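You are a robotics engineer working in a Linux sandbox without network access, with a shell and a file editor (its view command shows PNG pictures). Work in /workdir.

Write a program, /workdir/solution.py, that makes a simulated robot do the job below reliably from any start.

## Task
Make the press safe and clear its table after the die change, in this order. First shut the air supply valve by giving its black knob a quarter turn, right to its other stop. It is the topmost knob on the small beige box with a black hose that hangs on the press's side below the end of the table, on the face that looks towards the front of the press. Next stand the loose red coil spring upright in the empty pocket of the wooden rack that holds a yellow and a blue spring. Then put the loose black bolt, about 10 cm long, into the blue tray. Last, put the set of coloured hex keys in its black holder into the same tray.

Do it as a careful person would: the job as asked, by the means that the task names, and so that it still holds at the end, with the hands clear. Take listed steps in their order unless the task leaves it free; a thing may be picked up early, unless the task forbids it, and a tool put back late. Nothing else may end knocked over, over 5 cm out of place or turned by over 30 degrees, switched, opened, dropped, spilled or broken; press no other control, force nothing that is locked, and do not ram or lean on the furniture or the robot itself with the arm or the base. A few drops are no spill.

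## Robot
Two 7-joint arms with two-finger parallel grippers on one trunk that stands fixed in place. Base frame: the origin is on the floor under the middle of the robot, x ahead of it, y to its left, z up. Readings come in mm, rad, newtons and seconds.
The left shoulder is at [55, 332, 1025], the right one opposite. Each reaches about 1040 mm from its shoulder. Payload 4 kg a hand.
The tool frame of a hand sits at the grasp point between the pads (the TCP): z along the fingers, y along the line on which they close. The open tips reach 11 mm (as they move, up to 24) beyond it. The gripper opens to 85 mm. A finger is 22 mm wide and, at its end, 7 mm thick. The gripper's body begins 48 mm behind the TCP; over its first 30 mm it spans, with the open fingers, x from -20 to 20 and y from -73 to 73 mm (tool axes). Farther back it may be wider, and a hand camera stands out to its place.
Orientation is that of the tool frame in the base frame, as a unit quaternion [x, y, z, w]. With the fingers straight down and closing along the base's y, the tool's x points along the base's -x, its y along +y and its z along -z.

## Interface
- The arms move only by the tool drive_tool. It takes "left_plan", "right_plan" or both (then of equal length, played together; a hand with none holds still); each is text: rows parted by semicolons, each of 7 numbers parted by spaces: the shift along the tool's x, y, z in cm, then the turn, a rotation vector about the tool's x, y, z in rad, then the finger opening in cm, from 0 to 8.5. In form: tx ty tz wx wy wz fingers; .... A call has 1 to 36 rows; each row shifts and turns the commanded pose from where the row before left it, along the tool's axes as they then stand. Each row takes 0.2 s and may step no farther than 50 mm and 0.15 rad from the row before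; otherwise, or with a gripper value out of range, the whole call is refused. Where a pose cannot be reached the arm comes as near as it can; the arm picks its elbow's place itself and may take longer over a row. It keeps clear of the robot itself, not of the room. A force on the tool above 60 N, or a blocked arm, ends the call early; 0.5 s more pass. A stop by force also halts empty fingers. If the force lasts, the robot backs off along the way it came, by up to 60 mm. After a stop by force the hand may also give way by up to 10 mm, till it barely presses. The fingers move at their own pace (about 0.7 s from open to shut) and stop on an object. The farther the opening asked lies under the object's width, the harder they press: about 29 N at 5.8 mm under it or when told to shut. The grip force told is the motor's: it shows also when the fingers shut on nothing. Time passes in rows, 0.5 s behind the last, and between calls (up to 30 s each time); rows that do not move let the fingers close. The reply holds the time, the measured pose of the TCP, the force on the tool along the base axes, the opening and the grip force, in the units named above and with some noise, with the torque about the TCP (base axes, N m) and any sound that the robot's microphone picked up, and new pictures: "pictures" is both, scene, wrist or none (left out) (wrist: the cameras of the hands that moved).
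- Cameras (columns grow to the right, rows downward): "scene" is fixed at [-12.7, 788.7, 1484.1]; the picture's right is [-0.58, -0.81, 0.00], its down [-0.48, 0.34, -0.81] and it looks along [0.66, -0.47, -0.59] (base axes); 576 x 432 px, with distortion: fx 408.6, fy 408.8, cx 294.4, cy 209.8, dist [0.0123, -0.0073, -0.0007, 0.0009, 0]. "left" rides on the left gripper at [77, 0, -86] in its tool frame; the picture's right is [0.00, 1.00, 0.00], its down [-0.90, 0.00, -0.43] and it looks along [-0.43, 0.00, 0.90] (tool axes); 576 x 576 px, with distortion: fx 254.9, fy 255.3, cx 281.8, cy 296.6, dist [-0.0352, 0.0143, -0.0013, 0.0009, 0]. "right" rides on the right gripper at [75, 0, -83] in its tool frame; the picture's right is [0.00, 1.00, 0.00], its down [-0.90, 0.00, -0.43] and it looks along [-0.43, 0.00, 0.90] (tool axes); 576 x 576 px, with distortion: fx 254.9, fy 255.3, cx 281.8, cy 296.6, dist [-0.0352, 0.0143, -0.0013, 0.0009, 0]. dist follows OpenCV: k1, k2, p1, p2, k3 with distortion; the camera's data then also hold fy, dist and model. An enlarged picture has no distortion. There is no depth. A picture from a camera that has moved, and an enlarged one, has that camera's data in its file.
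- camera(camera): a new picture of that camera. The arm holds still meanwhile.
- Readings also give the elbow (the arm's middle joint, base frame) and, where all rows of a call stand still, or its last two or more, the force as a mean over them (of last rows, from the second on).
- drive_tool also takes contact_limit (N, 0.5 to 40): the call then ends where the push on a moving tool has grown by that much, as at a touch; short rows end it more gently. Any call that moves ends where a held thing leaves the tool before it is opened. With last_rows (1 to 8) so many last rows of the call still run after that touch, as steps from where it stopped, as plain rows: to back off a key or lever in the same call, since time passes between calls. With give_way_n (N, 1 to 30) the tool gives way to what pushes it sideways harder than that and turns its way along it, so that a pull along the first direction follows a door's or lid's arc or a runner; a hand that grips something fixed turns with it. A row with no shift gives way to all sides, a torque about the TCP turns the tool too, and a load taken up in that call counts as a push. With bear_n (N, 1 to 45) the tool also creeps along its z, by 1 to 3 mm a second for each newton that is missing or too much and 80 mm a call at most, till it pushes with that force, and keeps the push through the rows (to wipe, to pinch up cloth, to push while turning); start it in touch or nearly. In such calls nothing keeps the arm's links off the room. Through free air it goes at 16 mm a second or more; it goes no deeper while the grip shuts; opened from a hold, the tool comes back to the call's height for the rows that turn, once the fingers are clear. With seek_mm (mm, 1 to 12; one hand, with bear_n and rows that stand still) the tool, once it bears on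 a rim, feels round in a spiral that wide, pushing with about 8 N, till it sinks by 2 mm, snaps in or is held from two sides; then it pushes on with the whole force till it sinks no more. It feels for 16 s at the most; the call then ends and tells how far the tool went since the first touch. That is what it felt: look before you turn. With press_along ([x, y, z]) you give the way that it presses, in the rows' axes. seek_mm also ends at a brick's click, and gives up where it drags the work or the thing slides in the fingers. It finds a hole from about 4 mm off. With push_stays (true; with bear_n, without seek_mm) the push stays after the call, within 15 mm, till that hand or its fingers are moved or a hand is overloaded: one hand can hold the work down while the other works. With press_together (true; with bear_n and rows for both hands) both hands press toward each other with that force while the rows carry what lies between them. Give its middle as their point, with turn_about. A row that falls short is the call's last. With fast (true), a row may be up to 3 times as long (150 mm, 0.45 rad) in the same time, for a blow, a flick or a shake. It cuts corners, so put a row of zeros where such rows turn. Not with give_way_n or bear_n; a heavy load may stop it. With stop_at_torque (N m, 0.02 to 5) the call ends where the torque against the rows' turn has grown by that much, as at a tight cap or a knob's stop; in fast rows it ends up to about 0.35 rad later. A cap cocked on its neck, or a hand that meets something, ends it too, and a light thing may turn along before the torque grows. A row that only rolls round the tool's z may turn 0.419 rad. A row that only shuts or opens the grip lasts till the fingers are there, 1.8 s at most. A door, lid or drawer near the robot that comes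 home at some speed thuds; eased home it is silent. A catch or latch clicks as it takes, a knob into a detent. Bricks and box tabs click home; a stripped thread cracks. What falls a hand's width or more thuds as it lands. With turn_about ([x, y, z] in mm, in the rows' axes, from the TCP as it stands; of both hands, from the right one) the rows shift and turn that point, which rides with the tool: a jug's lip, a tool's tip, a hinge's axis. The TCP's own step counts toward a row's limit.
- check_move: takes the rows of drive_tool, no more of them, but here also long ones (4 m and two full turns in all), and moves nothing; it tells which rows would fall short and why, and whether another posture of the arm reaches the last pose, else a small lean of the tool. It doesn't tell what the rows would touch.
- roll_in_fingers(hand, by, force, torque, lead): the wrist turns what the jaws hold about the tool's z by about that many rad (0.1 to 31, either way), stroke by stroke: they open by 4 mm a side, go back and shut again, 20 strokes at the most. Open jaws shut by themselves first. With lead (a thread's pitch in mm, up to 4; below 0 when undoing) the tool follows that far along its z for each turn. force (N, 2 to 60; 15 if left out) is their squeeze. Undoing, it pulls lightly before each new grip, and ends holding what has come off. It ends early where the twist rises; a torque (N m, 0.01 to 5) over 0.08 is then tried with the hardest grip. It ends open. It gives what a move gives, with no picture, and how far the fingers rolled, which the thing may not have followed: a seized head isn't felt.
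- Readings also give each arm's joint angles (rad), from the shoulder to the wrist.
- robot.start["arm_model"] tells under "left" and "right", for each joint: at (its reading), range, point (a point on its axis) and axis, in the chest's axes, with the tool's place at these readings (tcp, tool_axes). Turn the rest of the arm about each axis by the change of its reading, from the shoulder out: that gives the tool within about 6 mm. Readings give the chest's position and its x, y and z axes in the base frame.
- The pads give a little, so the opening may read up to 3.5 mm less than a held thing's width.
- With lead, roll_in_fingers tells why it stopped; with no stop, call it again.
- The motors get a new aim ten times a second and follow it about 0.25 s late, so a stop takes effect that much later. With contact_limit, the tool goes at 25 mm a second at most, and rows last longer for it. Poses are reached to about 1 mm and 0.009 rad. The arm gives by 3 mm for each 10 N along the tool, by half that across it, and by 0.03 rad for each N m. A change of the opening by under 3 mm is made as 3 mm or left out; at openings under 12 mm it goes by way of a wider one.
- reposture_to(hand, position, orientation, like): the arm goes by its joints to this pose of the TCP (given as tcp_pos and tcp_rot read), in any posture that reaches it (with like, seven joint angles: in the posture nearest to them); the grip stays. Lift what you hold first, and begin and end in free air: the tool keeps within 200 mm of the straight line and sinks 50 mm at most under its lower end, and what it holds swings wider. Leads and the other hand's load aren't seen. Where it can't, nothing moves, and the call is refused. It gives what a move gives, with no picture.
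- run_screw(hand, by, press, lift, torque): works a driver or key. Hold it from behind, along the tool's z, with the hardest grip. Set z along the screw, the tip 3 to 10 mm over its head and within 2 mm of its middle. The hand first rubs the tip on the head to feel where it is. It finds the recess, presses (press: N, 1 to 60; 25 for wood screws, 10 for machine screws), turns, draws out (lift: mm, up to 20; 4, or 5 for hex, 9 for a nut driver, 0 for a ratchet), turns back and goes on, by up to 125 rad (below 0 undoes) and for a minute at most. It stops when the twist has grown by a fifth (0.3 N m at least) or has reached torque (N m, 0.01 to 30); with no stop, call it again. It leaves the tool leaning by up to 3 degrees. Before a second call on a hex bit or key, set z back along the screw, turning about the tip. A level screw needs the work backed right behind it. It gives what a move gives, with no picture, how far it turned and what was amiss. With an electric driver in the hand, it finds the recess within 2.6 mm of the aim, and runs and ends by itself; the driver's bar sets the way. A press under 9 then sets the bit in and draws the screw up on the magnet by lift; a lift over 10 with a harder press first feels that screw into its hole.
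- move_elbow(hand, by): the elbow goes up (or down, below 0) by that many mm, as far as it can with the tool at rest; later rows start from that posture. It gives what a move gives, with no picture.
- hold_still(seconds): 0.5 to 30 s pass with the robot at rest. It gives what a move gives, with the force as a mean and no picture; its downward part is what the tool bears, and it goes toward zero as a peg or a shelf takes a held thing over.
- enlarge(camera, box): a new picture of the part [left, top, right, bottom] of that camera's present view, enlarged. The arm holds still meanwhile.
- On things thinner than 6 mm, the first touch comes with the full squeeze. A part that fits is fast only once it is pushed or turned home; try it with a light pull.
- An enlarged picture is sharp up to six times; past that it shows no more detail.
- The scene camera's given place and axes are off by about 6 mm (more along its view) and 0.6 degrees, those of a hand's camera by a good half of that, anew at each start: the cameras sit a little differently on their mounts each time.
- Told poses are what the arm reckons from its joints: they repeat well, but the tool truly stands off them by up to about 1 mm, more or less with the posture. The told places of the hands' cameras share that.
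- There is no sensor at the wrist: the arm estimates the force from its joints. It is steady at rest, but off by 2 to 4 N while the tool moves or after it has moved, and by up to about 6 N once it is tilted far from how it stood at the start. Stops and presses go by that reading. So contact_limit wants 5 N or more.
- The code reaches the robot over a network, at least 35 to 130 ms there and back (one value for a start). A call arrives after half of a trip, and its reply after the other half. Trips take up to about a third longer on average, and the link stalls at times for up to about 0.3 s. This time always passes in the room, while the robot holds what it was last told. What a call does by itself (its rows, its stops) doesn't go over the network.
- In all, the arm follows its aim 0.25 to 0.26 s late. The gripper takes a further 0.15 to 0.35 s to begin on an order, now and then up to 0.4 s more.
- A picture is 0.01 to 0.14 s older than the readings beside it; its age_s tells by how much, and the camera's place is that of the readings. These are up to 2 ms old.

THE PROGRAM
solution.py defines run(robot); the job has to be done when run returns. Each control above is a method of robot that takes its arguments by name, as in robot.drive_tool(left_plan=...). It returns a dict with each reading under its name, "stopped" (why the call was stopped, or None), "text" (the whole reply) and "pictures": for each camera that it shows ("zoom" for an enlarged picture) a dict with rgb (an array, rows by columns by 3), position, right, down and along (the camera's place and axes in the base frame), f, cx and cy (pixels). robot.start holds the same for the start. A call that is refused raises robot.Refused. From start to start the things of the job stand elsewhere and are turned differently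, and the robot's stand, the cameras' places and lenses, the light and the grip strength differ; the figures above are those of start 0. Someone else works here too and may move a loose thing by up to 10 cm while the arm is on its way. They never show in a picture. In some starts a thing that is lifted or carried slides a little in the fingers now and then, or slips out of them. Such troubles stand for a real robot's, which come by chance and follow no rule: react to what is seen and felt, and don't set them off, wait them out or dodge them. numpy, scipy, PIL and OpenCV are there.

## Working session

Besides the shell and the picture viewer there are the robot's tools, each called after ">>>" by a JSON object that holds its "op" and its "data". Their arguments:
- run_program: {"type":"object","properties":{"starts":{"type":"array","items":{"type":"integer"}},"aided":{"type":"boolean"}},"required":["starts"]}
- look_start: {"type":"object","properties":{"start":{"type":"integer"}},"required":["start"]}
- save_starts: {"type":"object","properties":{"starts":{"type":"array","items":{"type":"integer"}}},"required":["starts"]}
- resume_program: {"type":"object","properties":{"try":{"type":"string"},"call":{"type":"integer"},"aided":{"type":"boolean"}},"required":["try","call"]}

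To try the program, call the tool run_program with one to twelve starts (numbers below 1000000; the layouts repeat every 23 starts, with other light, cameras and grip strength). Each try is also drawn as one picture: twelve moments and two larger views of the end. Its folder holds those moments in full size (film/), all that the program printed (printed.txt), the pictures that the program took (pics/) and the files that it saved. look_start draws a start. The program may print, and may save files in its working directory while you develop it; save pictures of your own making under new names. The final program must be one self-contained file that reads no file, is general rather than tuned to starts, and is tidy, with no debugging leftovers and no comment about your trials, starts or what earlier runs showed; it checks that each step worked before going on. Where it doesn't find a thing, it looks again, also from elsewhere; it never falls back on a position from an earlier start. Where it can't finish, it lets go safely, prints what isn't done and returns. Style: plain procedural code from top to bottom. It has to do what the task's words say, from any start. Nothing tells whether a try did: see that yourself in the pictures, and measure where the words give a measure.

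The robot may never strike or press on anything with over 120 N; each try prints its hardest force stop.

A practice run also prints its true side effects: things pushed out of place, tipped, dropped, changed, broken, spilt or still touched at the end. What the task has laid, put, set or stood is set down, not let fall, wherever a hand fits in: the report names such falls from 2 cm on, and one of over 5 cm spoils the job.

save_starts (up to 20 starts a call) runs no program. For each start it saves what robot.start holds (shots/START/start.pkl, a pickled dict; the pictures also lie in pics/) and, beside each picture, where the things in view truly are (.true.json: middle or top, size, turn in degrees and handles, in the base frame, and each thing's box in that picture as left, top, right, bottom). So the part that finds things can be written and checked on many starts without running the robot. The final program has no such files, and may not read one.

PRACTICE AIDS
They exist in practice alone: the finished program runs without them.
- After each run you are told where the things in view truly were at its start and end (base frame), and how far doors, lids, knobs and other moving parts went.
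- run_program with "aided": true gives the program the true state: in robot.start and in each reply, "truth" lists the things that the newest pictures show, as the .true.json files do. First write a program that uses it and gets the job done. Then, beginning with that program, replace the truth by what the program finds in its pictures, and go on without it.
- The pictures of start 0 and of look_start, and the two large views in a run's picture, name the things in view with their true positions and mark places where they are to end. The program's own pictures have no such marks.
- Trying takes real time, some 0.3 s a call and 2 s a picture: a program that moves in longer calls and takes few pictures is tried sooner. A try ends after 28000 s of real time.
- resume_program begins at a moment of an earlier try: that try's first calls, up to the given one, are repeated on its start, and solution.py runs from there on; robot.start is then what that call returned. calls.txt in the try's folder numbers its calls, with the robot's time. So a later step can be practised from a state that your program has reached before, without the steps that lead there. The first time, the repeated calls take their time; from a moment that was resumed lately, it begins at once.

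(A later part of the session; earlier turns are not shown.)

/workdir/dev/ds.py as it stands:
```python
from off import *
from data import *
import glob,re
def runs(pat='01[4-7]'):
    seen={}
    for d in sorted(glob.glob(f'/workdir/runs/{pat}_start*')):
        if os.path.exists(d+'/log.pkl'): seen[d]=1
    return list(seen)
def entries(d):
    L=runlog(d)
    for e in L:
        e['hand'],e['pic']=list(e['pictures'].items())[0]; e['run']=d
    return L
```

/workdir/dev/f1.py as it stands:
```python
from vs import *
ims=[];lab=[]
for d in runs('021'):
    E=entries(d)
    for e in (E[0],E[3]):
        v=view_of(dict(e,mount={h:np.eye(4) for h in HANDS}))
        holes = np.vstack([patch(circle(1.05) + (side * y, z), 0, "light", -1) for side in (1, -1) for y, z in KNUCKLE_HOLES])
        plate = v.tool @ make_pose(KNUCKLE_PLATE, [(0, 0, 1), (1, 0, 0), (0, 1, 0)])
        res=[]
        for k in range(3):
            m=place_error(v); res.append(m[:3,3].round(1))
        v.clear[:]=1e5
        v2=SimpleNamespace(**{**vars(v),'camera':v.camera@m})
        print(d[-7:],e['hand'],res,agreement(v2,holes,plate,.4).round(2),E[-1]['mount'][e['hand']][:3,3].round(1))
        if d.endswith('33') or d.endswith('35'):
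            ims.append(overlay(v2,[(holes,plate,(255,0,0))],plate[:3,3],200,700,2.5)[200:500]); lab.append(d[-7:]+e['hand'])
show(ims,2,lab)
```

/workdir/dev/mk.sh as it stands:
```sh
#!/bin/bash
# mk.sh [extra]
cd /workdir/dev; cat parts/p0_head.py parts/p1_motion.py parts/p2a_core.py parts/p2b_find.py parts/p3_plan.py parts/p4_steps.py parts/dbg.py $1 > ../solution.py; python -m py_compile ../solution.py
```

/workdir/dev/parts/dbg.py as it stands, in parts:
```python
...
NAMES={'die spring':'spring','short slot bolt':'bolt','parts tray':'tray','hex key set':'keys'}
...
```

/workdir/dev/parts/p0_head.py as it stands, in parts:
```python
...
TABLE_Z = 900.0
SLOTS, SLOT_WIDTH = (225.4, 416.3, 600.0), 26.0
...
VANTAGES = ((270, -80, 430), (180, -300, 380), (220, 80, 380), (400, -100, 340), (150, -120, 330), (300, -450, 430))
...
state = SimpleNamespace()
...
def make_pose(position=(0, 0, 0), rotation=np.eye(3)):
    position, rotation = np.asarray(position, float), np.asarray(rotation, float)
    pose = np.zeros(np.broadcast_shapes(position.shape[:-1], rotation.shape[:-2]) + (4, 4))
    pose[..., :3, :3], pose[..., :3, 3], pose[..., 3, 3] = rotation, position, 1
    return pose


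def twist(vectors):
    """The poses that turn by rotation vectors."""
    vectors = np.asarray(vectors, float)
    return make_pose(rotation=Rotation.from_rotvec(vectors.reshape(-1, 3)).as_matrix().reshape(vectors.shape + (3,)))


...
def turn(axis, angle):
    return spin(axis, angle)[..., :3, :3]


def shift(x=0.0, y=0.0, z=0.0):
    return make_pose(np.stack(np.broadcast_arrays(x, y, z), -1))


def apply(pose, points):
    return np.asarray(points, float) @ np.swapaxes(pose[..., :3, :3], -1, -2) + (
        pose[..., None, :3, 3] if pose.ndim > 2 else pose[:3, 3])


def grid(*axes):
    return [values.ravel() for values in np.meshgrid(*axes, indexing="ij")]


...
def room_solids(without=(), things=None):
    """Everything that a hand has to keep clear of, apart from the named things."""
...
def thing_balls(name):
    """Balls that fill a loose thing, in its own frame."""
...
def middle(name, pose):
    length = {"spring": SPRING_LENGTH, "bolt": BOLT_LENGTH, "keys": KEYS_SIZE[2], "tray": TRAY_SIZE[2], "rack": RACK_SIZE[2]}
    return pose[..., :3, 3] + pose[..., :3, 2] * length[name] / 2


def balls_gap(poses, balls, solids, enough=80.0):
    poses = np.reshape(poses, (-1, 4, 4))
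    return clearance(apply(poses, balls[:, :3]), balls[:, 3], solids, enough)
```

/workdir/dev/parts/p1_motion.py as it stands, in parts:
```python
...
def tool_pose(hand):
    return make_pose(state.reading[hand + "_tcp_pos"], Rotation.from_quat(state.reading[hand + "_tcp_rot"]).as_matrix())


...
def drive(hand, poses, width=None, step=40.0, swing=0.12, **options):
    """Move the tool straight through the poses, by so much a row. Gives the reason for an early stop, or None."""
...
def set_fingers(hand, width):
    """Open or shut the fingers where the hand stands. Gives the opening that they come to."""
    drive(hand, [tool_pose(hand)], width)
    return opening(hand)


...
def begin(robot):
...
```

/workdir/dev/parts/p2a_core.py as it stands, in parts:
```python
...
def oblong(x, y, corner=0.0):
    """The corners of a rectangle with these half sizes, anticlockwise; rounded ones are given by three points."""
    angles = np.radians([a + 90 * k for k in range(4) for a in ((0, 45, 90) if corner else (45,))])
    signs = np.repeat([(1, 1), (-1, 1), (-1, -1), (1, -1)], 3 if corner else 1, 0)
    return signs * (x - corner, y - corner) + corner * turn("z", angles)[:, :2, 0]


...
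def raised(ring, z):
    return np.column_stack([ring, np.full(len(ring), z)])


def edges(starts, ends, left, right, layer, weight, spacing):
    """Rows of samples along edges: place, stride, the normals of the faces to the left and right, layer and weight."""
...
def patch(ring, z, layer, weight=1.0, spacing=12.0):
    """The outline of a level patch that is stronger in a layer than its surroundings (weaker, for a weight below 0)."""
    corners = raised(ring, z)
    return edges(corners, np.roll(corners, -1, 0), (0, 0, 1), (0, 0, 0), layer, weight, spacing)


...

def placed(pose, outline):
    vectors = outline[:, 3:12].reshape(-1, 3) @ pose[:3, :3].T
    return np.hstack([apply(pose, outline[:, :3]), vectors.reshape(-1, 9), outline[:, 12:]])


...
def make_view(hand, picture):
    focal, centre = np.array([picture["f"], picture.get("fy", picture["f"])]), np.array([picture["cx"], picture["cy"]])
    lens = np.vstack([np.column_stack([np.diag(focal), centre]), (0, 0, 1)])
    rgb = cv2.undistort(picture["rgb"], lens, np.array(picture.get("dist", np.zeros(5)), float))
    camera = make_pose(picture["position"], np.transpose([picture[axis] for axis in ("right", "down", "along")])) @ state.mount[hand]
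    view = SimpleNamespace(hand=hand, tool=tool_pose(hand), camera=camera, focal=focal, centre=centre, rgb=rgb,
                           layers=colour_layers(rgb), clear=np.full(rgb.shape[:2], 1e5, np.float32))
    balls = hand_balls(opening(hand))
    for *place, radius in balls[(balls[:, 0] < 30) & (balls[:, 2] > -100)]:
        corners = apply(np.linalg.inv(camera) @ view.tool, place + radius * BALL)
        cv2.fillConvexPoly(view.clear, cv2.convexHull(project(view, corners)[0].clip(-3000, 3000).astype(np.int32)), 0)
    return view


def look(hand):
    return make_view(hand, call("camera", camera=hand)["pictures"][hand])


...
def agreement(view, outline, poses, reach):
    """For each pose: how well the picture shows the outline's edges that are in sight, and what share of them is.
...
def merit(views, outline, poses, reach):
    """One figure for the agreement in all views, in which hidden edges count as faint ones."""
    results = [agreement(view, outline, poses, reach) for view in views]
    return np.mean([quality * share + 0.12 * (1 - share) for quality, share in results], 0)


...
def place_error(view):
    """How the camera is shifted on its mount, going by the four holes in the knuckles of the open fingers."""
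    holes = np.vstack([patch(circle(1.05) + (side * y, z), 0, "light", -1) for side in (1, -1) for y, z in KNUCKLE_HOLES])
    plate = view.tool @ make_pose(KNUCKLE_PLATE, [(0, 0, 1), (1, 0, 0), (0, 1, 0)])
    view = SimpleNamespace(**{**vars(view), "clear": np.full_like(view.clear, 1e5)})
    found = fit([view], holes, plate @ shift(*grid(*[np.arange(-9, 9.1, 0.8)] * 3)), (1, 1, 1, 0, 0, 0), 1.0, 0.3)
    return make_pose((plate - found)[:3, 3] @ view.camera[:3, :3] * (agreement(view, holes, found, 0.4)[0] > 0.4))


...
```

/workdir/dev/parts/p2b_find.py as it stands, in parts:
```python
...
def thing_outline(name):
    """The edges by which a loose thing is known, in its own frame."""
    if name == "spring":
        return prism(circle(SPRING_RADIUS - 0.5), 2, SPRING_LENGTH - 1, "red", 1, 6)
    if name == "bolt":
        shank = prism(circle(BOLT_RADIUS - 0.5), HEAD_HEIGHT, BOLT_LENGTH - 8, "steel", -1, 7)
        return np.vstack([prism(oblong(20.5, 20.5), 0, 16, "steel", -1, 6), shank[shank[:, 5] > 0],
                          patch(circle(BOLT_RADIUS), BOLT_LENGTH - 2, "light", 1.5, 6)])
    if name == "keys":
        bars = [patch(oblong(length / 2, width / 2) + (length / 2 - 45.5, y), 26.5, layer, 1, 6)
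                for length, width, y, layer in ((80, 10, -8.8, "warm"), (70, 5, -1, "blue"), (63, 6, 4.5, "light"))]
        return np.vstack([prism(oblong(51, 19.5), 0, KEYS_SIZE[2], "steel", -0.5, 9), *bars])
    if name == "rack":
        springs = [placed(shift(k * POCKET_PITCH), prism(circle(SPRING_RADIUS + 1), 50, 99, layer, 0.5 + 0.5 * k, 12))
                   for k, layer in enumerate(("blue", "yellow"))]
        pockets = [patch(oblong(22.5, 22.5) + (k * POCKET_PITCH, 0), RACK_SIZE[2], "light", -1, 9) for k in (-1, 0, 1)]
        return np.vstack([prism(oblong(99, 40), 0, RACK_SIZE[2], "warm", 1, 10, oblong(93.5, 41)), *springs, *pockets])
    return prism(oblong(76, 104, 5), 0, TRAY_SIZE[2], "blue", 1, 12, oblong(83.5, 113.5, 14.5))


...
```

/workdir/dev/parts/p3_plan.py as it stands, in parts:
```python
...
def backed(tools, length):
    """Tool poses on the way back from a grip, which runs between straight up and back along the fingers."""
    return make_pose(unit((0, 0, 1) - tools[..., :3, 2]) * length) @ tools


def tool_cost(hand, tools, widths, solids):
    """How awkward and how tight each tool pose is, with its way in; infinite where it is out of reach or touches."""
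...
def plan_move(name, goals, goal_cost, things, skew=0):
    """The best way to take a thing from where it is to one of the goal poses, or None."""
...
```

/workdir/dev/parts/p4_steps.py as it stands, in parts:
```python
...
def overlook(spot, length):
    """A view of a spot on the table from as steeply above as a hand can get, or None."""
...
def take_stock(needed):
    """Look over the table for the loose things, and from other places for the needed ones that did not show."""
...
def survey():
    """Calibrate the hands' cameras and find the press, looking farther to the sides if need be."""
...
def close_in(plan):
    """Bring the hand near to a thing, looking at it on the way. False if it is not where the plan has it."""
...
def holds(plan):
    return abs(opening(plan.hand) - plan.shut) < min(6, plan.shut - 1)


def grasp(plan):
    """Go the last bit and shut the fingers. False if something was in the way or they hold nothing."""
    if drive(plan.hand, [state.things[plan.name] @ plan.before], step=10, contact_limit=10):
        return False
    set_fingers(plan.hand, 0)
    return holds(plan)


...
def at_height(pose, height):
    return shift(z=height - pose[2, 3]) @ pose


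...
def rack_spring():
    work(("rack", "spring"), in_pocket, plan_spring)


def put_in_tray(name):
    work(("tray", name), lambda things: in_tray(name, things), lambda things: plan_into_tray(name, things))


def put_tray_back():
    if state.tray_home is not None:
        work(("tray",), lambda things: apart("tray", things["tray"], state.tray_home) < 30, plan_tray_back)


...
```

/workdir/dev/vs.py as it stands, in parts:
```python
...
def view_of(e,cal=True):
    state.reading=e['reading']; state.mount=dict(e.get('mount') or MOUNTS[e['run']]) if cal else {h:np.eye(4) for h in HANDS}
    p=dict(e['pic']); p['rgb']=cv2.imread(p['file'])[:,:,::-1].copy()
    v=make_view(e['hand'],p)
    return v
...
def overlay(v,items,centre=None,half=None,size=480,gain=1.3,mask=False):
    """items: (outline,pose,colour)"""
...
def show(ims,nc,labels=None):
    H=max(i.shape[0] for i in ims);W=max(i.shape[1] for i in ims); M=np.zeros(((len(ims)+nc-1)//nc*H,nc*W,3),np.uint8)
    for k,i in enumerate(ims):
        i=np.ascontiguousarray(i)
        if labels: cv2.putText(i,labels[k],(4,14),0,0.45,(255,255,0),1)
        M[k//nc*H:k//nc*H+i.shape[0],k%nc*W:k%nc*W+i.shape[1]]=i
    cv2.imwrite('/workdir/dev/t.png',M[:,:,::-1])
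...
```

```bash
cd /workdir/dev; python - <<'E'
import re
p='parts/p2a_core.py'; s=open(p).read()
s=s.replace('''def placed(pose, outline):''','''def bar(ring, z0, z1, layer):
    """The outline of a bar along x that is packed between others, so that only its top and its ends show."""
    low, high, ends = raised(ring, z0), raised(ring, z1), np.outer((0, -1, 0, 1), (1, 0, 0))
    return np.vstack([edges(high, np.roll(high, -1, 0), (0, 0, 1), ends, layer, 1, 6),
                      edges(low[[2, 0]], low[[1, 3]], (0, 0, 0), ends[1::2], layer, 1, 6)])


def placed(pose, outline):''')
s=s.replace('''clear=np.full(rgb.shape[:2], 1e5, np.float32))''','''clear=np.full(rgb.shape[:2], 1e5, np.float32), benefit=0.12)''')
s=s.replace('''    """One figure for the agreement in all views, in which hidden edges count as faint ones."""
    results = [agreement(view, outline, poses, reach) for view in views]
    return np.mean([quality * share + 0.12 * (1 - share) for quality, share in results], 0)''','''    """One figure for the agreement in all views, in which hidden edges get some benefit of the doubt."""
    results = [(*agreement(view, outline, poses, reach), view.benefit) for view in views]
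    return np.mean([quality * share + benefit * (1 - share) for quality, share, benefit in results], 0)''')
s=s.replace('''"clear": np.full_like(view.clear, 1e5)})''','''"clear": np.full_like(view.clear, 1e5), "benefit": 0.4})''')
s=s.replace("np.arange(-9, 9.1, 0.8)","np.arange(-12, 12.1, 0.8)")
open(p,'w').write(s)
p='parts/p2b_find.py'; s=open(p).read()
s=s.replace('''        bars = [patch(oblong(length / 2, width / 2) + (length / 2 - 45.5, y), 26.5, layer, 1, 6)
                for length, width, y, layer in ((80, 10, -8.8, "warm"), (70, 5, -1, "blue"), (63, 6, 4.5, "light"))]''','''        bars = [bar(oblong(length / 2, width / 2) + (length / 2 - 46.5, y), 13, 26.5, layer)
                for length, width, y, layer in ((81, 10, -8.8, "warm"), (71, 5, -1, "blue"), (64, 6, 4.5, "light"))]''')
open(p,'w').write(s)
E
sed -i "/^test(/d" f4.py; echo "test('now',thing_outline('keys'))" >> f4.py; python f4.py; python f1.py | grep -E "33|29|30|34" | cut -c1-150
cat > tumble.py <<'E'

TUMBLE_ONLY=True
def tumble(name,rng):
    things=state.things
    mode=rng.choice(['slot','flat'])
    x,y,yaw=grid(SLOTS[0]+np.array([-17,-12,12,17]) if mode=='slot' else np.array([130,160,300,330]),np.arange(-220,40,20),np.radians(np.arange(0,360,15)) if name!='keys' or mode=='flat' else np.radians([80,90,100,260,270,280]))
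    goals=state.press@make_pose(np.column_stack([x,y,0*x+TABLE_Z]),turn('z',yaw))
    gaps=balls_gap(goals,thing_balls(name),room_solids((name,'table')),70.)
    ok=gaps>35
    plan=plan_move(name,goals[ok],(20/gaps+2*rng.random(len(gaps)))[ok],things,30)
    if not plan or not close_in(plan) or not grasp(plan): print('no',name,end=' '); 
    else:
        h=plan.hand
        drive(h,[at_height(tool_pose(h),max(plan.height,tool_pose(h)[2,3]+40))],step=20)
        tilt=rng.uniform(.0,.2) if mode=='slot' else rng.uniform(.55,.8)
        best=None
        for a in rng.uniform(0,2*np.pi,12):
            ax=plan.goal[:3,0]*np.sign(a-np.pi) if name=='keys' else np.array([np.cos(a),np.sin(a),0])
            c=make_pose(middle(name,plan.goal))
            t=shift(z=80 if mode=='slot' or name=='keys' else 35)@c@twist(ax*tilt)@np.linalg.inv(c)@plan.goal@plan.after
            k=tool_cost(h,t[None],(85,),room_solids((name,)))[0]
            if best is None or k<best[0]: best=(k,t)
        if holds(plan):
            drive(h,[at_height(plan.goal@plan.after,tool_pose(h)[2,3])])
            if np.isfinite(best[0]): drive(h,[best[1]])
        set_fingers(h,85)
        drive(h,[backed(tool_pose(h),90)],step=25)
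        state.tag=f'{name} dropped'; look(h)
        t=[t for t in state.truth if NAMES.get(t['name'])==name]
        print(name,mode,t and (t[0].get('tilt',0),t[0].get('foot_top_z')),end='; ')
        if t: things[name]=make_pose((*t[0]['centre'][:2],900))
        return t and t[0]
    if plan: set_fingers(plan.hand,85); drive(plan.hand,[backed(tool_pose(plan.hand),90)],step=25)
_run=run
def run(robot):
    begin(robot); state.tag='survey'; survey(); state.tag='stock'; take_stock(())
    rng=np.random.default_rng(int(robot.start['pictures']['scene']['rgb'].sum())%100000)
    got={n:tumble(n,rng) for n in ('keys','bolt','spring') if n in state.things}
    if TUMBLE_ONLY:
        state.tag='tstock'
        for spot in VANTAGES[:3]: overlook(apply(state.press,(*spot[:2],TABLE_Z)),spot[2])
        for n,t in got.items():
            if t and t.get('tilt',0)>8:
                state.tag=f'{n} tclose'; overlook(np.array(t['centre']),250)
        return
    state.things={}
    try:
        rack_spring(); put_in_tray('bolt'); put_in_tray('keys')
    except Trouble as t: print('TROUBLE',t)
    put_tray_back()
E
./mk.sh tumble.py
```

```text
64
now mean [-0.09  0.62  0.04  0.65] sd [1.79 1.16 1.   0.09] max [6.  4.1 4. ] min merit 0.4
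start29 left [array([-1.3,  1.3, -1.7]), array([-1.3,  1.3, -1.7]), array([-1.3,  1.3, -1.7])] [0.88 1.  ] [-1.   1.1 -1.6]
start29 right [array([-0.8, -2.7,  4.3]), array([-0.8, -2.7,  4.3]), array([-0.8, -2.7,  4.3])] [0.86 0.55] [-0.8 -2.5  4.1]
start30 left [array([-2.1,  1.5, -2.2]), array([-2.1,  1.6, -2.1]), array([-2.1,  1.6, -2.2])] [0.9 1. ] [-2.3  1.6 -2.1]
start30 right [array([-2.6, -0. ,  6. ]), array([-2.6, -0. ,  6. ]), array([-2.6, -0. ,  6. ])] [0.89 0.84] [-2.6 -0.2  6.1]
start33 left [array([ 0.4, -5.7,  7.3]), array([ 0.4, -5.7,  7.3]), array([ 0.4, -5.7,  7.3])] [0.9  0.48] [0.5 6.4 9. ]
start33 right [array([ 2.5,  0.7, -7.8]), array([ 2.5,  0.7, -7.8]), array([ 2.6,  0.7, -7.8])] [0.88 1.  ] [ 2.7  0.7 -7.7]
start34 left [array([ 0.2, -3.4,  3. ]), array([ 0.2, -3.4,  3. ]), array([ 0.2, -3.3,  3. ])] [0.89 0.84] [ 0.3 -3.4  3. ]
start34 right [array([-2.3, -2.6, -5.3]), array([-2.2, -2.6, -5.3]), array([-2.2, -2.6, -5.3])] [0.88 1.  ] [-2.2 -2.6 -5.3]
```

>>> {"op": "run_program", "data": {"starts": [46,49,50,53,56,57,58,59,60,61], "aided": true}}

```text
start 46: the program ran to its end; ended at 105 s after 56 calls; force stops 0; side effects: short slot bolt was let fall 3 cm into its place; picture: runs/022_start46/film.png
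truly, at the start (base frame, mm): air supply valve middle [504.0, 311.0, 533.0], turned to 45.0 degrees (shut -45.0, open 45.0); die spring middle [848.0, 349.0, 945.0], turned -134.0 degrees; free spring pocket top [831.0, 180.0, 911.0], turned 135.0 degrees; short slot bolt middle [494.0, 515.0, 950.0], turned 121.0 degrees; parts tray middle [706.0, 621.0, 937.0], turned -116.0 degrees; hex key set middle [938.0, 486.0, 914.0], turned 27.0 degrees
truly, at the end (base frame, mm): air supply valve middle [504.0, 311.0, 533.0], turned to 45.0 degrees (shut -45.0, open 45.0); die spring middle [633.0, 480.0, 918.0], turned 151.0 degrees; free spring pocket top [831.0, 180.0, 911.0], turned 135.0 degrees; short slot bolt middle [759.0, 348.0, 950.0], turned 88.0 degrees; parts tray middle [710.0, 631.0, 937.0], turned -114.0 degrees; hex key set middle [938.0, 486.0, 914.0], turned 27.0 degrees; small step block middle [881.0, 541.0, 917.0], turned -110.0 degrees; die spring middle [872.0, 221.0, 957.0], turned 135.0 degrees; spring rack middle [872.0, 221.0, 922.0], turned -135.0 degrees
truly, parts that move: air supply valve turns from -45 (shut) to 45 (open) degrees: 45 at the start, 45 to 45 on the way, 45 at the end
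no keys bolt flat (0, [900.0, 1000.0]); spring slot (90, [893.0, 943.0]);

start 49: the program ran to its end; ended at 142 s after 75 calls; force stops 0; side effects: tbolt was dropped, not set down; hex key set was dropped, not set down; short slot bolt was let fall 11 cm into its place; hex key set was let fall 8 cm into its place; picture: runs/022_start49/film.png
truly, at the start (base frame, mm): air supply valve middle [576.0, -86.0, 533.0], turned to 45.0 degrees (shut -45.0, open 45.0); die spring middle [695.0, -492.0, 945.0], turned 69.0 degrees; free spring pocket top [715.0, -410.0, 911.0], turned 90.0 degrees; short slot bolt middle [676.0, -144.0, 950.0], turned 140.0 degrees; parts tray middle [908.0, 12.0, 937.0], turned 4.0 degrees; hex key set middle [896.0, -225.0, 914.0], turned 148.0 degrees; die spring middle [773.0, -410.0, 957.0], turned 90.0 degrees; spring rack middle [773.0, -410.0, 922.0], turned -180.0 degrees
truly, at the end (base frame, mm): air supply valve middle [576.0, -86.0, 533.0], turned to 45.0 degrees (shut -45.0, open 45.0); die spring middle [714.0, -111.0, 945.0], turned 73.0 degrees; free spring pocket top [715.0, -410.0, 911.0], turned 90.0 degrees; short slot bolt middle [768.0, -201.0, 917.0], turned 99.0 degrees; parts tray middle [908.0, 12.0, 937.0], turned 4.0 degrees; hex key set middle [740.0, -289.0, 914.0], turned -145.0 degrees; die spring middle [773.0, -410.0, 957.0], turned 90.0 degrees; spring rack middle [773.0, -410.0, 922.0], turned -180.0 degrees; die spring middle [831.0, -410.0, 957.0], turned 90.0 degrees; small step block middle [1006.0, -190.0, 917.0], turned -155.0 degrees
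truly, parts that move: air supply valve turns from -45 (shut) to 45 (open) degrees: 45 at the start, 45 to 45 on the way, 45 at the end
keys flat (180, [900.0, 928.0]); bolt slot (65, [872.0, 963.0]); spring flat (0, [900.0, 990.0]);

start 50: the program ran to its end; ended at 121 s after 64 calls; force stops 0; side effects: tbolt was dropped, not set down; short slot bolt was let fall 12 cm into its place; picture: runs/022_start50/film.png
truly, at the start (base frame, mm): air supply valve middle [626.0, -37.0, 533.0], turned to 45.0 degrees (shut -45.0, open 45.0); die spring middle [721.0, -188.0, 945.0], turned 91.0 degrees; free spring pocket top [765.0, -360.0, 911.0], turned 90.0 degrees; short slot bolt middle [717.0, -56.0, 950.0], turned 50.0 degrees; parts tray middle [914.0, 38.0, 937.0], turned 109.0 degrees; hex key set middle [848.0, -220.0, 914.0], turned 142.0 degrees
truly, at the end (base frame, mm): air supply valve middle [626.0, -37.0, 533.0], turned to 45.0 degrees (shut -45.0, open 45.0); die spring middle [795.0, -47.0, 948.0], turned 96.0 degrees; free spring pocket top [765.0, -360.0, 911.0], turned 90.0 degrees; short slot bolt middle [812.0, -131.0, 908.0], turned -75.0 degrees; parts tray middle [915.0, 38.0, 937.0], turned 110.0 degrees; hex key set middle [848.0, -220.0, 914.0], turned 142.0 degrees; die spring middle [823.0, -360.0, 957.0], turned 90.0 degrees; spring rack middle [823.0, -360.0, 922.0], turned 180.0 degrees; die spring middle [881.0, -360.0, 957.0], turned 90.0 degrees; small step block middle [1056.0, -140.0, 917.0], turned -155.0 degrees
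truly, parts that move: air supply valve turns from -45 (shut) to 45 (open) degrees: 45 at the start, 45 to 45 on the way, 45 at the end
no keys bolt slot (90, [882.0, 934.0]); spring flat (26, [897.0, 1000.0]);

start 53: the program ran to its end; ended at 123 s after 69 calls; force stops 0; side effects: hex key set was dropped, not set down; hex key set was let fall 7 cm into its place; picture: runs/022_start53/film.png
truly, at the start (base frame, mm): air supply valve middle [504.0, 311.0, 533.0], turned to 45.0 degrees (shut -45.0, open 45.0); die spring middle [795.0, 403.0, 945.0], turned 36.0 degrees; free spring pocket top [831.0, 180.0, 911.0], turned 135.0 degrees; short slot bolt middle [580.0, 371.0, 950.0], turned 124.0 degrees; parts tray middle [765.0, 701.0, 937.0], turned 66.0 degrees; hex key set middle [762.0, 288.0, 914.0], turned 63.0 degrees
truly, at the end (base frame, mm): air supply valve middle [504.0, 311.0, 533.0], turned to 45.0 degrees (shut -45.0, open 45.0); die spring middle [801.0, 513.0, 918.0], turned -8.0 degrees; free spring pocket top [831.0, 180.0, 911.0], turned 135.0 degrees; short slot bolt middle [580.0, 371.0, 950.0], turned 125.0 degrees; parts tray middle [765.0, 701.0, 937.0], turned 66.0 degrees; hex key set middle [733.0, 299.0, 914.0], turned -16.0 degrees; small step block middle [881.0, 541.0, 917.0], turned -110.0 degrees; die spring middle [913.0, 262.0, 957.0], turned 135.0 degrees; die spring middle [872.0, 221.0, 957.0], turned 135.0 degrees; spring rack middle [872.0, 221.0, 922.0], turned -135.0 degrees; rear heel block middle [1057.0, 491.0, 909.0], turned -135.0 degrees; rear die strap middle [1103.0, 537.0, 928.0], turned -135.0 degrees
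truly, parts that move: air supply valve turns from -45 (shut) to 45 (open) degrees: 45 at the start, 45 to 45 on the way, 45 at the end
keys flat (0, [900.0, 928.0]); SLIP bolt slot (0, [900.0, 1000.0]); spring flat (90, [893.0, 943.0]);

start 56: the program ran to its end; ended at 132 s after 69 calls; force stops 0; side effects: none; picture: runs/022_start56/film.png
truly, at the start (base frame, mm): air supply valve middle [504.0, 311.0, 533.0], turned to 45.0 degrees (shut -45.0, open 45.0); die spring middle [814.0, 421.0, 945.0], turned 129.0 degrees; free spring pocket top [831.0, 180.0, 911.0], turned 135.0 degrees; short slot bolt middle [614.0, 461.0, 950.0], turned 6.0 degrees; parts tray middle [758.0, 693.0, 937.0], turned 177.0 degrees; hex key set middle [708.0, 346.0, 914.0], turned -128.0 degrees
truly, at the end (base frame, mm): air supply valve middle [504.0, 311.0, 533.0], turned to 45.0 degrees (shut -45.0, open 45.0); die spring middle [772.0, 362.0, 912.0], turned 45.0 degrees; free spring pocket top [831.0, 180.0, 911.0], turned 135.0 degrees; short slot bolt middle [631.0, 425.0, 950.0], turned -40.0 degrees; parts tray middle [758.0, 693.0, 937.0], turned 177.0 degrees; hex key set middle [758.0, 274.0, 914.0], turned -132.0 degrees; die spring middle [872.0, 221.0, 957.0], turned 135.0 degrees; spring rack middle [872.0, 221.0, 922.0], turned -135.0 degrees; die spring middle [913.0, 262.0, 957.0], turned 135.0 degrees; small step block middle [881.0, 541.0, 917.0], turned -110.0 degrees
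truly, parts that move: air supply valve turns from -45 (shut) to 45 (open) degrees: 45 at the start, 45 to 45 on the way, 45 at the end
no keys bolt flat (0, [900.0, 1000.0]); spring slot (90, [887.0, 936.0]);

start 57: the program ran to its end; ended at 102 s after 54 calls; force stops 0; side effects: none; picture: runs/022_start57/film.png
truly, at the start (base frame, mm): air supply valve middle [676.0, -87.0, 533.0], turned to 45.0 degrees (shut -45.0, open 45.0); die spring middle [752.0, -271.0, 945.0], turned 180.0 degrees; free spring pocket top [815.0, -410.0, 911.0], turned 90.0 degrees; short slot bolt middle [760.0, -9.0, 950.0], turned -171.0 degrees; parts tray middle [941.0, -21.0, 937.0], turned 174.0 degrees; hex key set middle [837.0, -270.0, 914.0], turned 80.0 degrees
truly, at the end (base frame, mm): air supply valve middle [676.0, -87.0, 533.0], turned to 45.0 degrees (shut -45.0, open 45.0); die spring middle [808.0, -146.0, 945.0], turned -160.0 degrees; free spring pocket top [815.0, -410.0, 911.0], turned 90.0 degrees; short slot bolt middle [759.0, -9.0, 950.0], turned -175.0 degrees; parts tray middle [941.0, -21.0, 937.0], turned 174.0 degrees; hex key set middle [837.0, -270.0, 914.0], turned 80.0 degrees; die spring middle [873.0, -410.0, 957.0], turned 90.0 degrees; spring rack middle [873.0, -410.0, 922.0], turned 180.0 degrees; die spring middle [931.0, -410.0, 957.0], turned 90.0 degrees
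truly, parts that move: air supply valve turns from -45 (shut) to 45 (open) degrees: 45 at the start, 45 to 45 on the way, 45 at the end
no keys SLIP bolt flat (0, [900.0, 1000.0]); spring flat (0, [900.0, 990.0]);

start 58: the program ran to its end; ended at 129 s after 73 calls; force stops 0; side effects: tbolt was dropped, not set down; hex key set was dropped, not set down; short slot bolt was let fall 11 cm into its place; hex key set was let fall 8 cm into its place; picture: runs/022_start58/film.png
truly, at the start (base frame, mm): air supply valve middle [504.0, 311.0, 533.0], turned to 45.0 degrees (shut -45.0, open 45.0); die spring middle [754.0, 231.0, 945.0], turned -135.0 degrees; free spring pocket top [831.0, 180.0, 911.0], turned 135.0 degrees; short slot bolt middle [574.0, 364.0, 950.0], turned -124.0 degrees; parts tray middle [765.0, 673.0, 937.0], turned -14.0 degrees; hex key set middle [815.0, 324.0, 914.0], turned -173.0 degrees
truly, at the end (base frame, mm): air supply valve middle [504.0, 311.0, 533.0], turned to 45.0 degrees (shut -45.0, open 45.0); die spring middle [705.0, 285.0, 918.0], turned -138.0 degrees; free spring pocket top [831.0, 180.0, 911.0], turned 135.0 degrees; short slot bolt middle [729.0, 451.0, 916.0], turned -66.0 degrees; parts tray middle [765.0, 673.0, 937.0], turned -14.0 degrees; hex key set middle [821.0, 403.0, 914.0], turned -149.0 degrees; die spring middle [872.0, 221.0, 957.0], turned 135.0 degrees; spring rack middle [872.0, 221.0, 922.0], turned -135.0 degrees; die spring middle [913.0, 262.0, 957.0], turned 135.0 degrees; small step block middle [881.0, 542.0, 917.0], turned -110.0 degrees
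truly, parts that move: air supply valve turns from -45 (shut) to 45 (open) degrees: 45 at the start, 45 to 45 on the way, 45 at the end
keys flat (0, [900.0, 928.0]); bolt slot (68, [870.0, 963.0]); spring flat (90, [893.0, 943.0]);

start 59: the program ran to its end; ended at 122 s after 71 calls; force stops 0; side effects: tbolt was dropped, not set down; hex key set was dropped, not set down; short slot bolt was let fall 11 cm into its place; hex key set was let fall 8 cm into its place; picture: runs/022_start59/film.png
truly, at the start (base frame, mm): air supply valve middle [626.0, -87.0, 533.0], turned to 45.0 degrees (shut -45.0, open 45.0); die spring middle [773.0, -325.0, 945.0], turned 114.0 degrees; free spring pocket top [765.0, -410.0, 911.0], turned 90.0 degrees; short slot bolt middle [739.0, -105.0, 950.0], turned 110.0 degrees; parts tray middle [1019.0, -10.0, 937.0], turned 74.0 degrees; hex key set middle [985.0, -260.0, 914.0], turned -165.0 degrees
truly, at the end (base frame, mm): air supply valve middle [626.0, -87.0, 533.0], turned to 45.0 degrees (shut -45.0, open 45.0); die spring middle [877.0, -191.0, 929.0], turned -105.0 degrees; free spring pocket top [765.0, -410.0, 911.0], turned 90.0 degrees; short slot bolt middle [884.0, -163.0, 918.0], turned 95.0 degrees; parts tray middle [1019.0, -10.0, 937.0], turned 74.0 degrees; hex key set middle [978.0, -255.0, 914.0], turned -173.0 degrees; die spring middle [823.0, -410.0, 957.0], turned 90.0 degrees; spring rack middle [823.0, -410.0, 922.0], turned 180.0 degrees; die spring middle [881.0, -410.0, 957.0], turned 90.0 degrees; small step block middle [1056.0, -190.0, 917.0], turned -155.0 degrees; rear heel block middle [1145.0, -350.0, 909.0], turned 180.0 degrees
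truly, parts that move: air supply valve turns from -45 (shut) to 45 (open) degrees: 45 at the start, 45 to 45 on the way, 45 at the end
keys flat (0, [900.0, 928.0]); bolt slot (90, [878.0, 938.0]); spring slot (75, [894.0, 965.0]);

start 60: the program ran to its end; ended at 108 s after 56 calls; force stops 0; side effects: none; picture: runs/022_start60/film.png
truly, at the start (base frame, mm): air supply valve middle [626.0, -137.0, 533.0], turned to 45.0 degrees (shut -45.0, open 45.0); die spring middle [907.0, -317.0, 945.0], turned 18.0 degrees; free spring pocket top [764.0, -460.0, 911.0], turned 90.0 degrees; short slot bolt middle [769.0, -21.0, 950.0], turned -78.0 degrees; parts tray middle [999.0, -48.0, 937.0], turned 9.0 degrees; hex key set middle [1033.0, -410.0, 914.0], turned -157.0 degrees
truly, at the end (base frame, mm): air supply valve middle [626.0, -137.0, 533.0], turned to 45.0 degrees (shut -45.0, open 45.0); die spring middle [798.0, -140.0, 945.0], turned 43.0 degrees; free spring pocket top [764.0, -460.0, 911.0], turned 90.0 degrees; short slot bolt middle [774.0, -278.0, 950.0], turned -96.0 degrees; parts tray middle [999.0, -48.0, 937.0], turned 9.0 degrees; hex key set middle [1033.0, -410.0, 914.0], turned -157.0 degrees; die spring middle [822.0, -460.0, 957.0], turned 90.0 degrees; spring rack middle [822.0, -460.0, 922.0], turned 180.0 degrees; die spring middle [880.0, -460.0, 957.0], turned 90.0 degrees
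truly, parts that move: air supply valve turns from -45 (shut) to 45 (open) degrees: 45 at the start, 45 to 45 on the way, 45 at the end
no keys bolt flat (0, [900.0, 1000.0]); spring flat (0, [900.0, 990.0]);

start 61: the program ran to its end; ended at 145 s after 78 calls; force stops 0; side effects: tbolt was dropped, not set down; hex key set was dropped, not set down; short slot bolt was let fall 10 cm into its place; hex key set was let fall 7 cm into its place; picture: runs/022_start61/film.png
truly, at the start (base frame, mm): air supply valve middle [626.0, -87.0, 533.0], turned to 45.0 degrees (shut -45.0, open 45.0); die spring middle [727.0, -317.0, 945.0], turned 88.0 degrees; free spring pocket top [765.0, -410.0, 911.0], turned 90.0 degrees; short slot bolt middle [801.0, -27.0, 950.0], turned 152.0 degrees; parts tray middle [939.0, -39.0, 937.0], turned 179.0 degrees; hex key set middle [821.0, -243.0, 914.0], turned -85.0 degrees
truly, at the end (base frame, mm): air supply valve middle [626.0, -87.0, 533.0], turned to 45.0 degrees (shut -45.0, open 45.0); die spring middle [756.0, -174.0, 918.0], turned -28.0 degrees; free spring pocket top [765.0, -410.0, 911.0], turned 90.0 degrees; short slot bolt middle [818.0, -298.0, 917.0], turned -125.0 degrees; parts tray middle [939.0, -39.0, 937.0], turned 179.0 degrees; hex key set middle [767.0, -226.0, 918.0], turned -118.0 degrees; die spring middle [823.0, -410.0, 957.0], turned 90.0 degrees; spring rack middle [823.0, -410.0, 922.0], turned 180.0 degrees; die spring middle [881.0, -410.0, 957.0], turned 90.0 degrees; small step block middle [1056.0, -190.0, 917.0], turned -155.0 degrees
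truly, parts that move: air supply valve turns from -45 (shut) to 45 (open) degrees: 45 at the start, 45 to 45 on the way, 45 at the end
keys flat (90, [900.0, 936.0]); bolt slot (65, [871.0, 964.0]); spring flat (90, [893.0, 943.0]);
```

```bash
cd /workdir/dev; cat > f5.py <<'E'
from vs import *
ims=[];lab=[]
for d in runs('022'):
    for e in entries(d):
        if 'tclose' in e['tag']:
            n=e['tag'].split()[0]; t=[t for t in e['truth'] if NAMES.get(t['name'])==n]
            if not t: continue
            v=view_of(e); ims.append(overlay(v,[],np.array(t[0]['centre']),95,320,1.5)); lab.append(f"{d[-2:]} {n} {t[0].get('tilt')} {t[0]['yaw']}")
show(ims,5,lab)
E
python f5.py
```

```text
(no output)
```

View /workdir/dev/t.png

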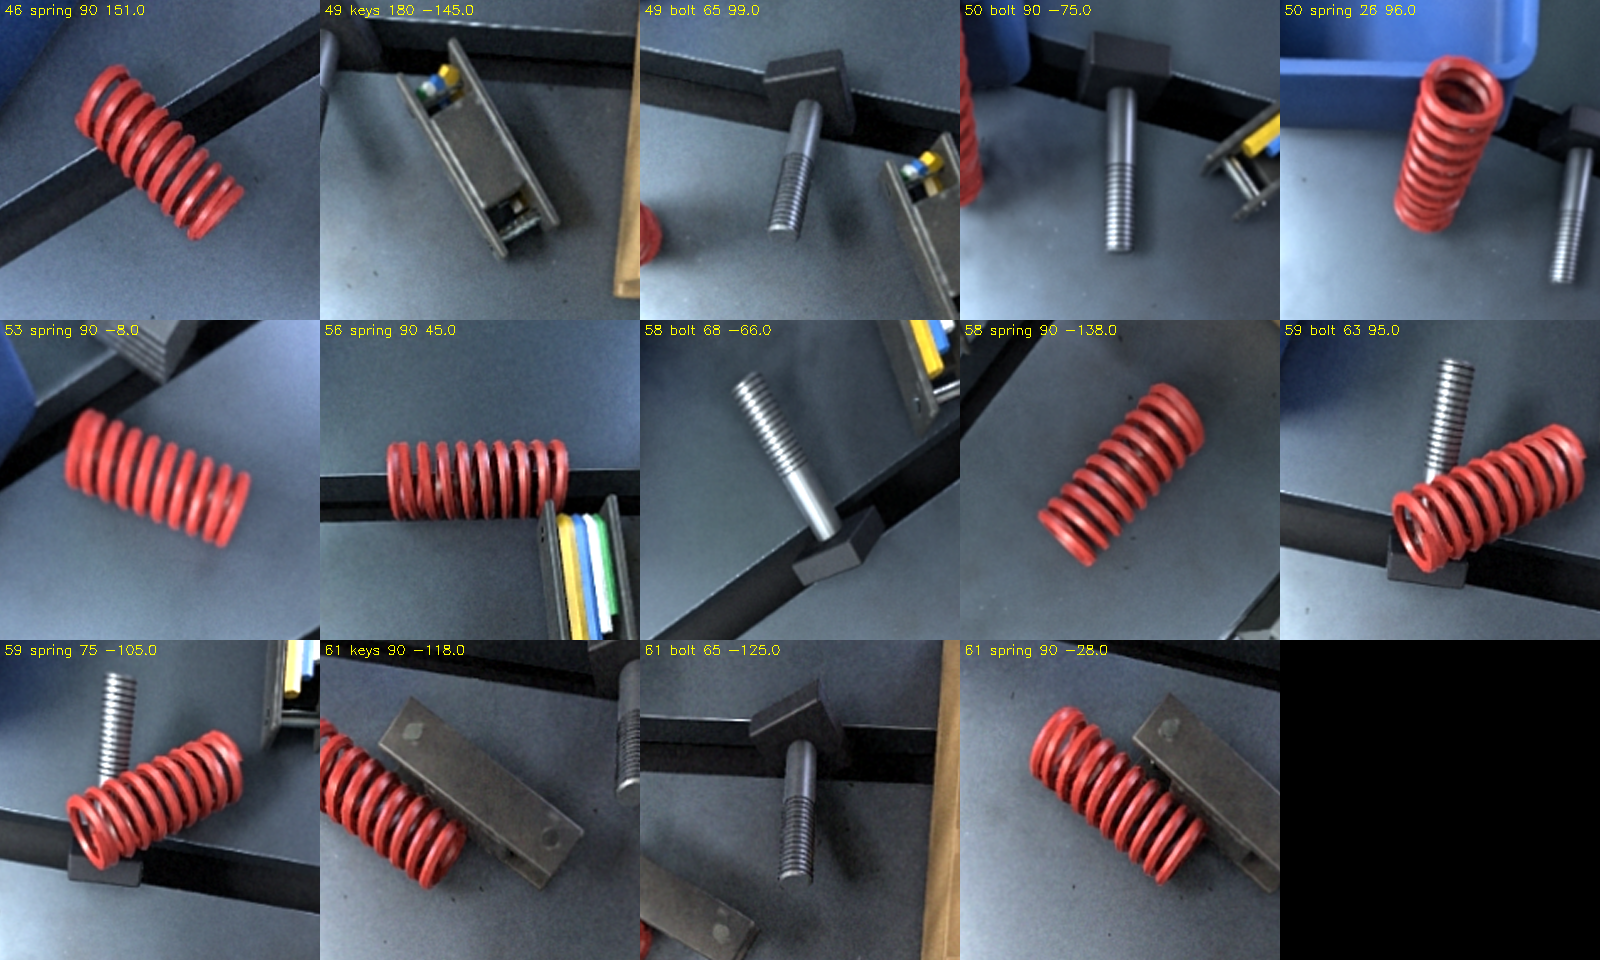

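```bash
cd /workdir/dev; cat > f6.py <<'E'
from vs import *
ims=[];lab=[]
for d in runs('022'):
    for e in entries(d):
        if e['tag'] in('tstock','bolt dropped'):
            t=[t for t in e['truth'] if NAMES.get(t['name'])=='bolt']
            if not t or t[0].get('tilt',0)<8: continue
            v=view_of(e); ims.append(overlay(v,[],np.array(t[0]['centre']),50,260,1.5)); lab.append(f"{d[-2:]} {e['tag']} {t[0].get('tilt')}")
show(ims[:18],6,lab)
E
python f6.py
```

```text
(no output)
```

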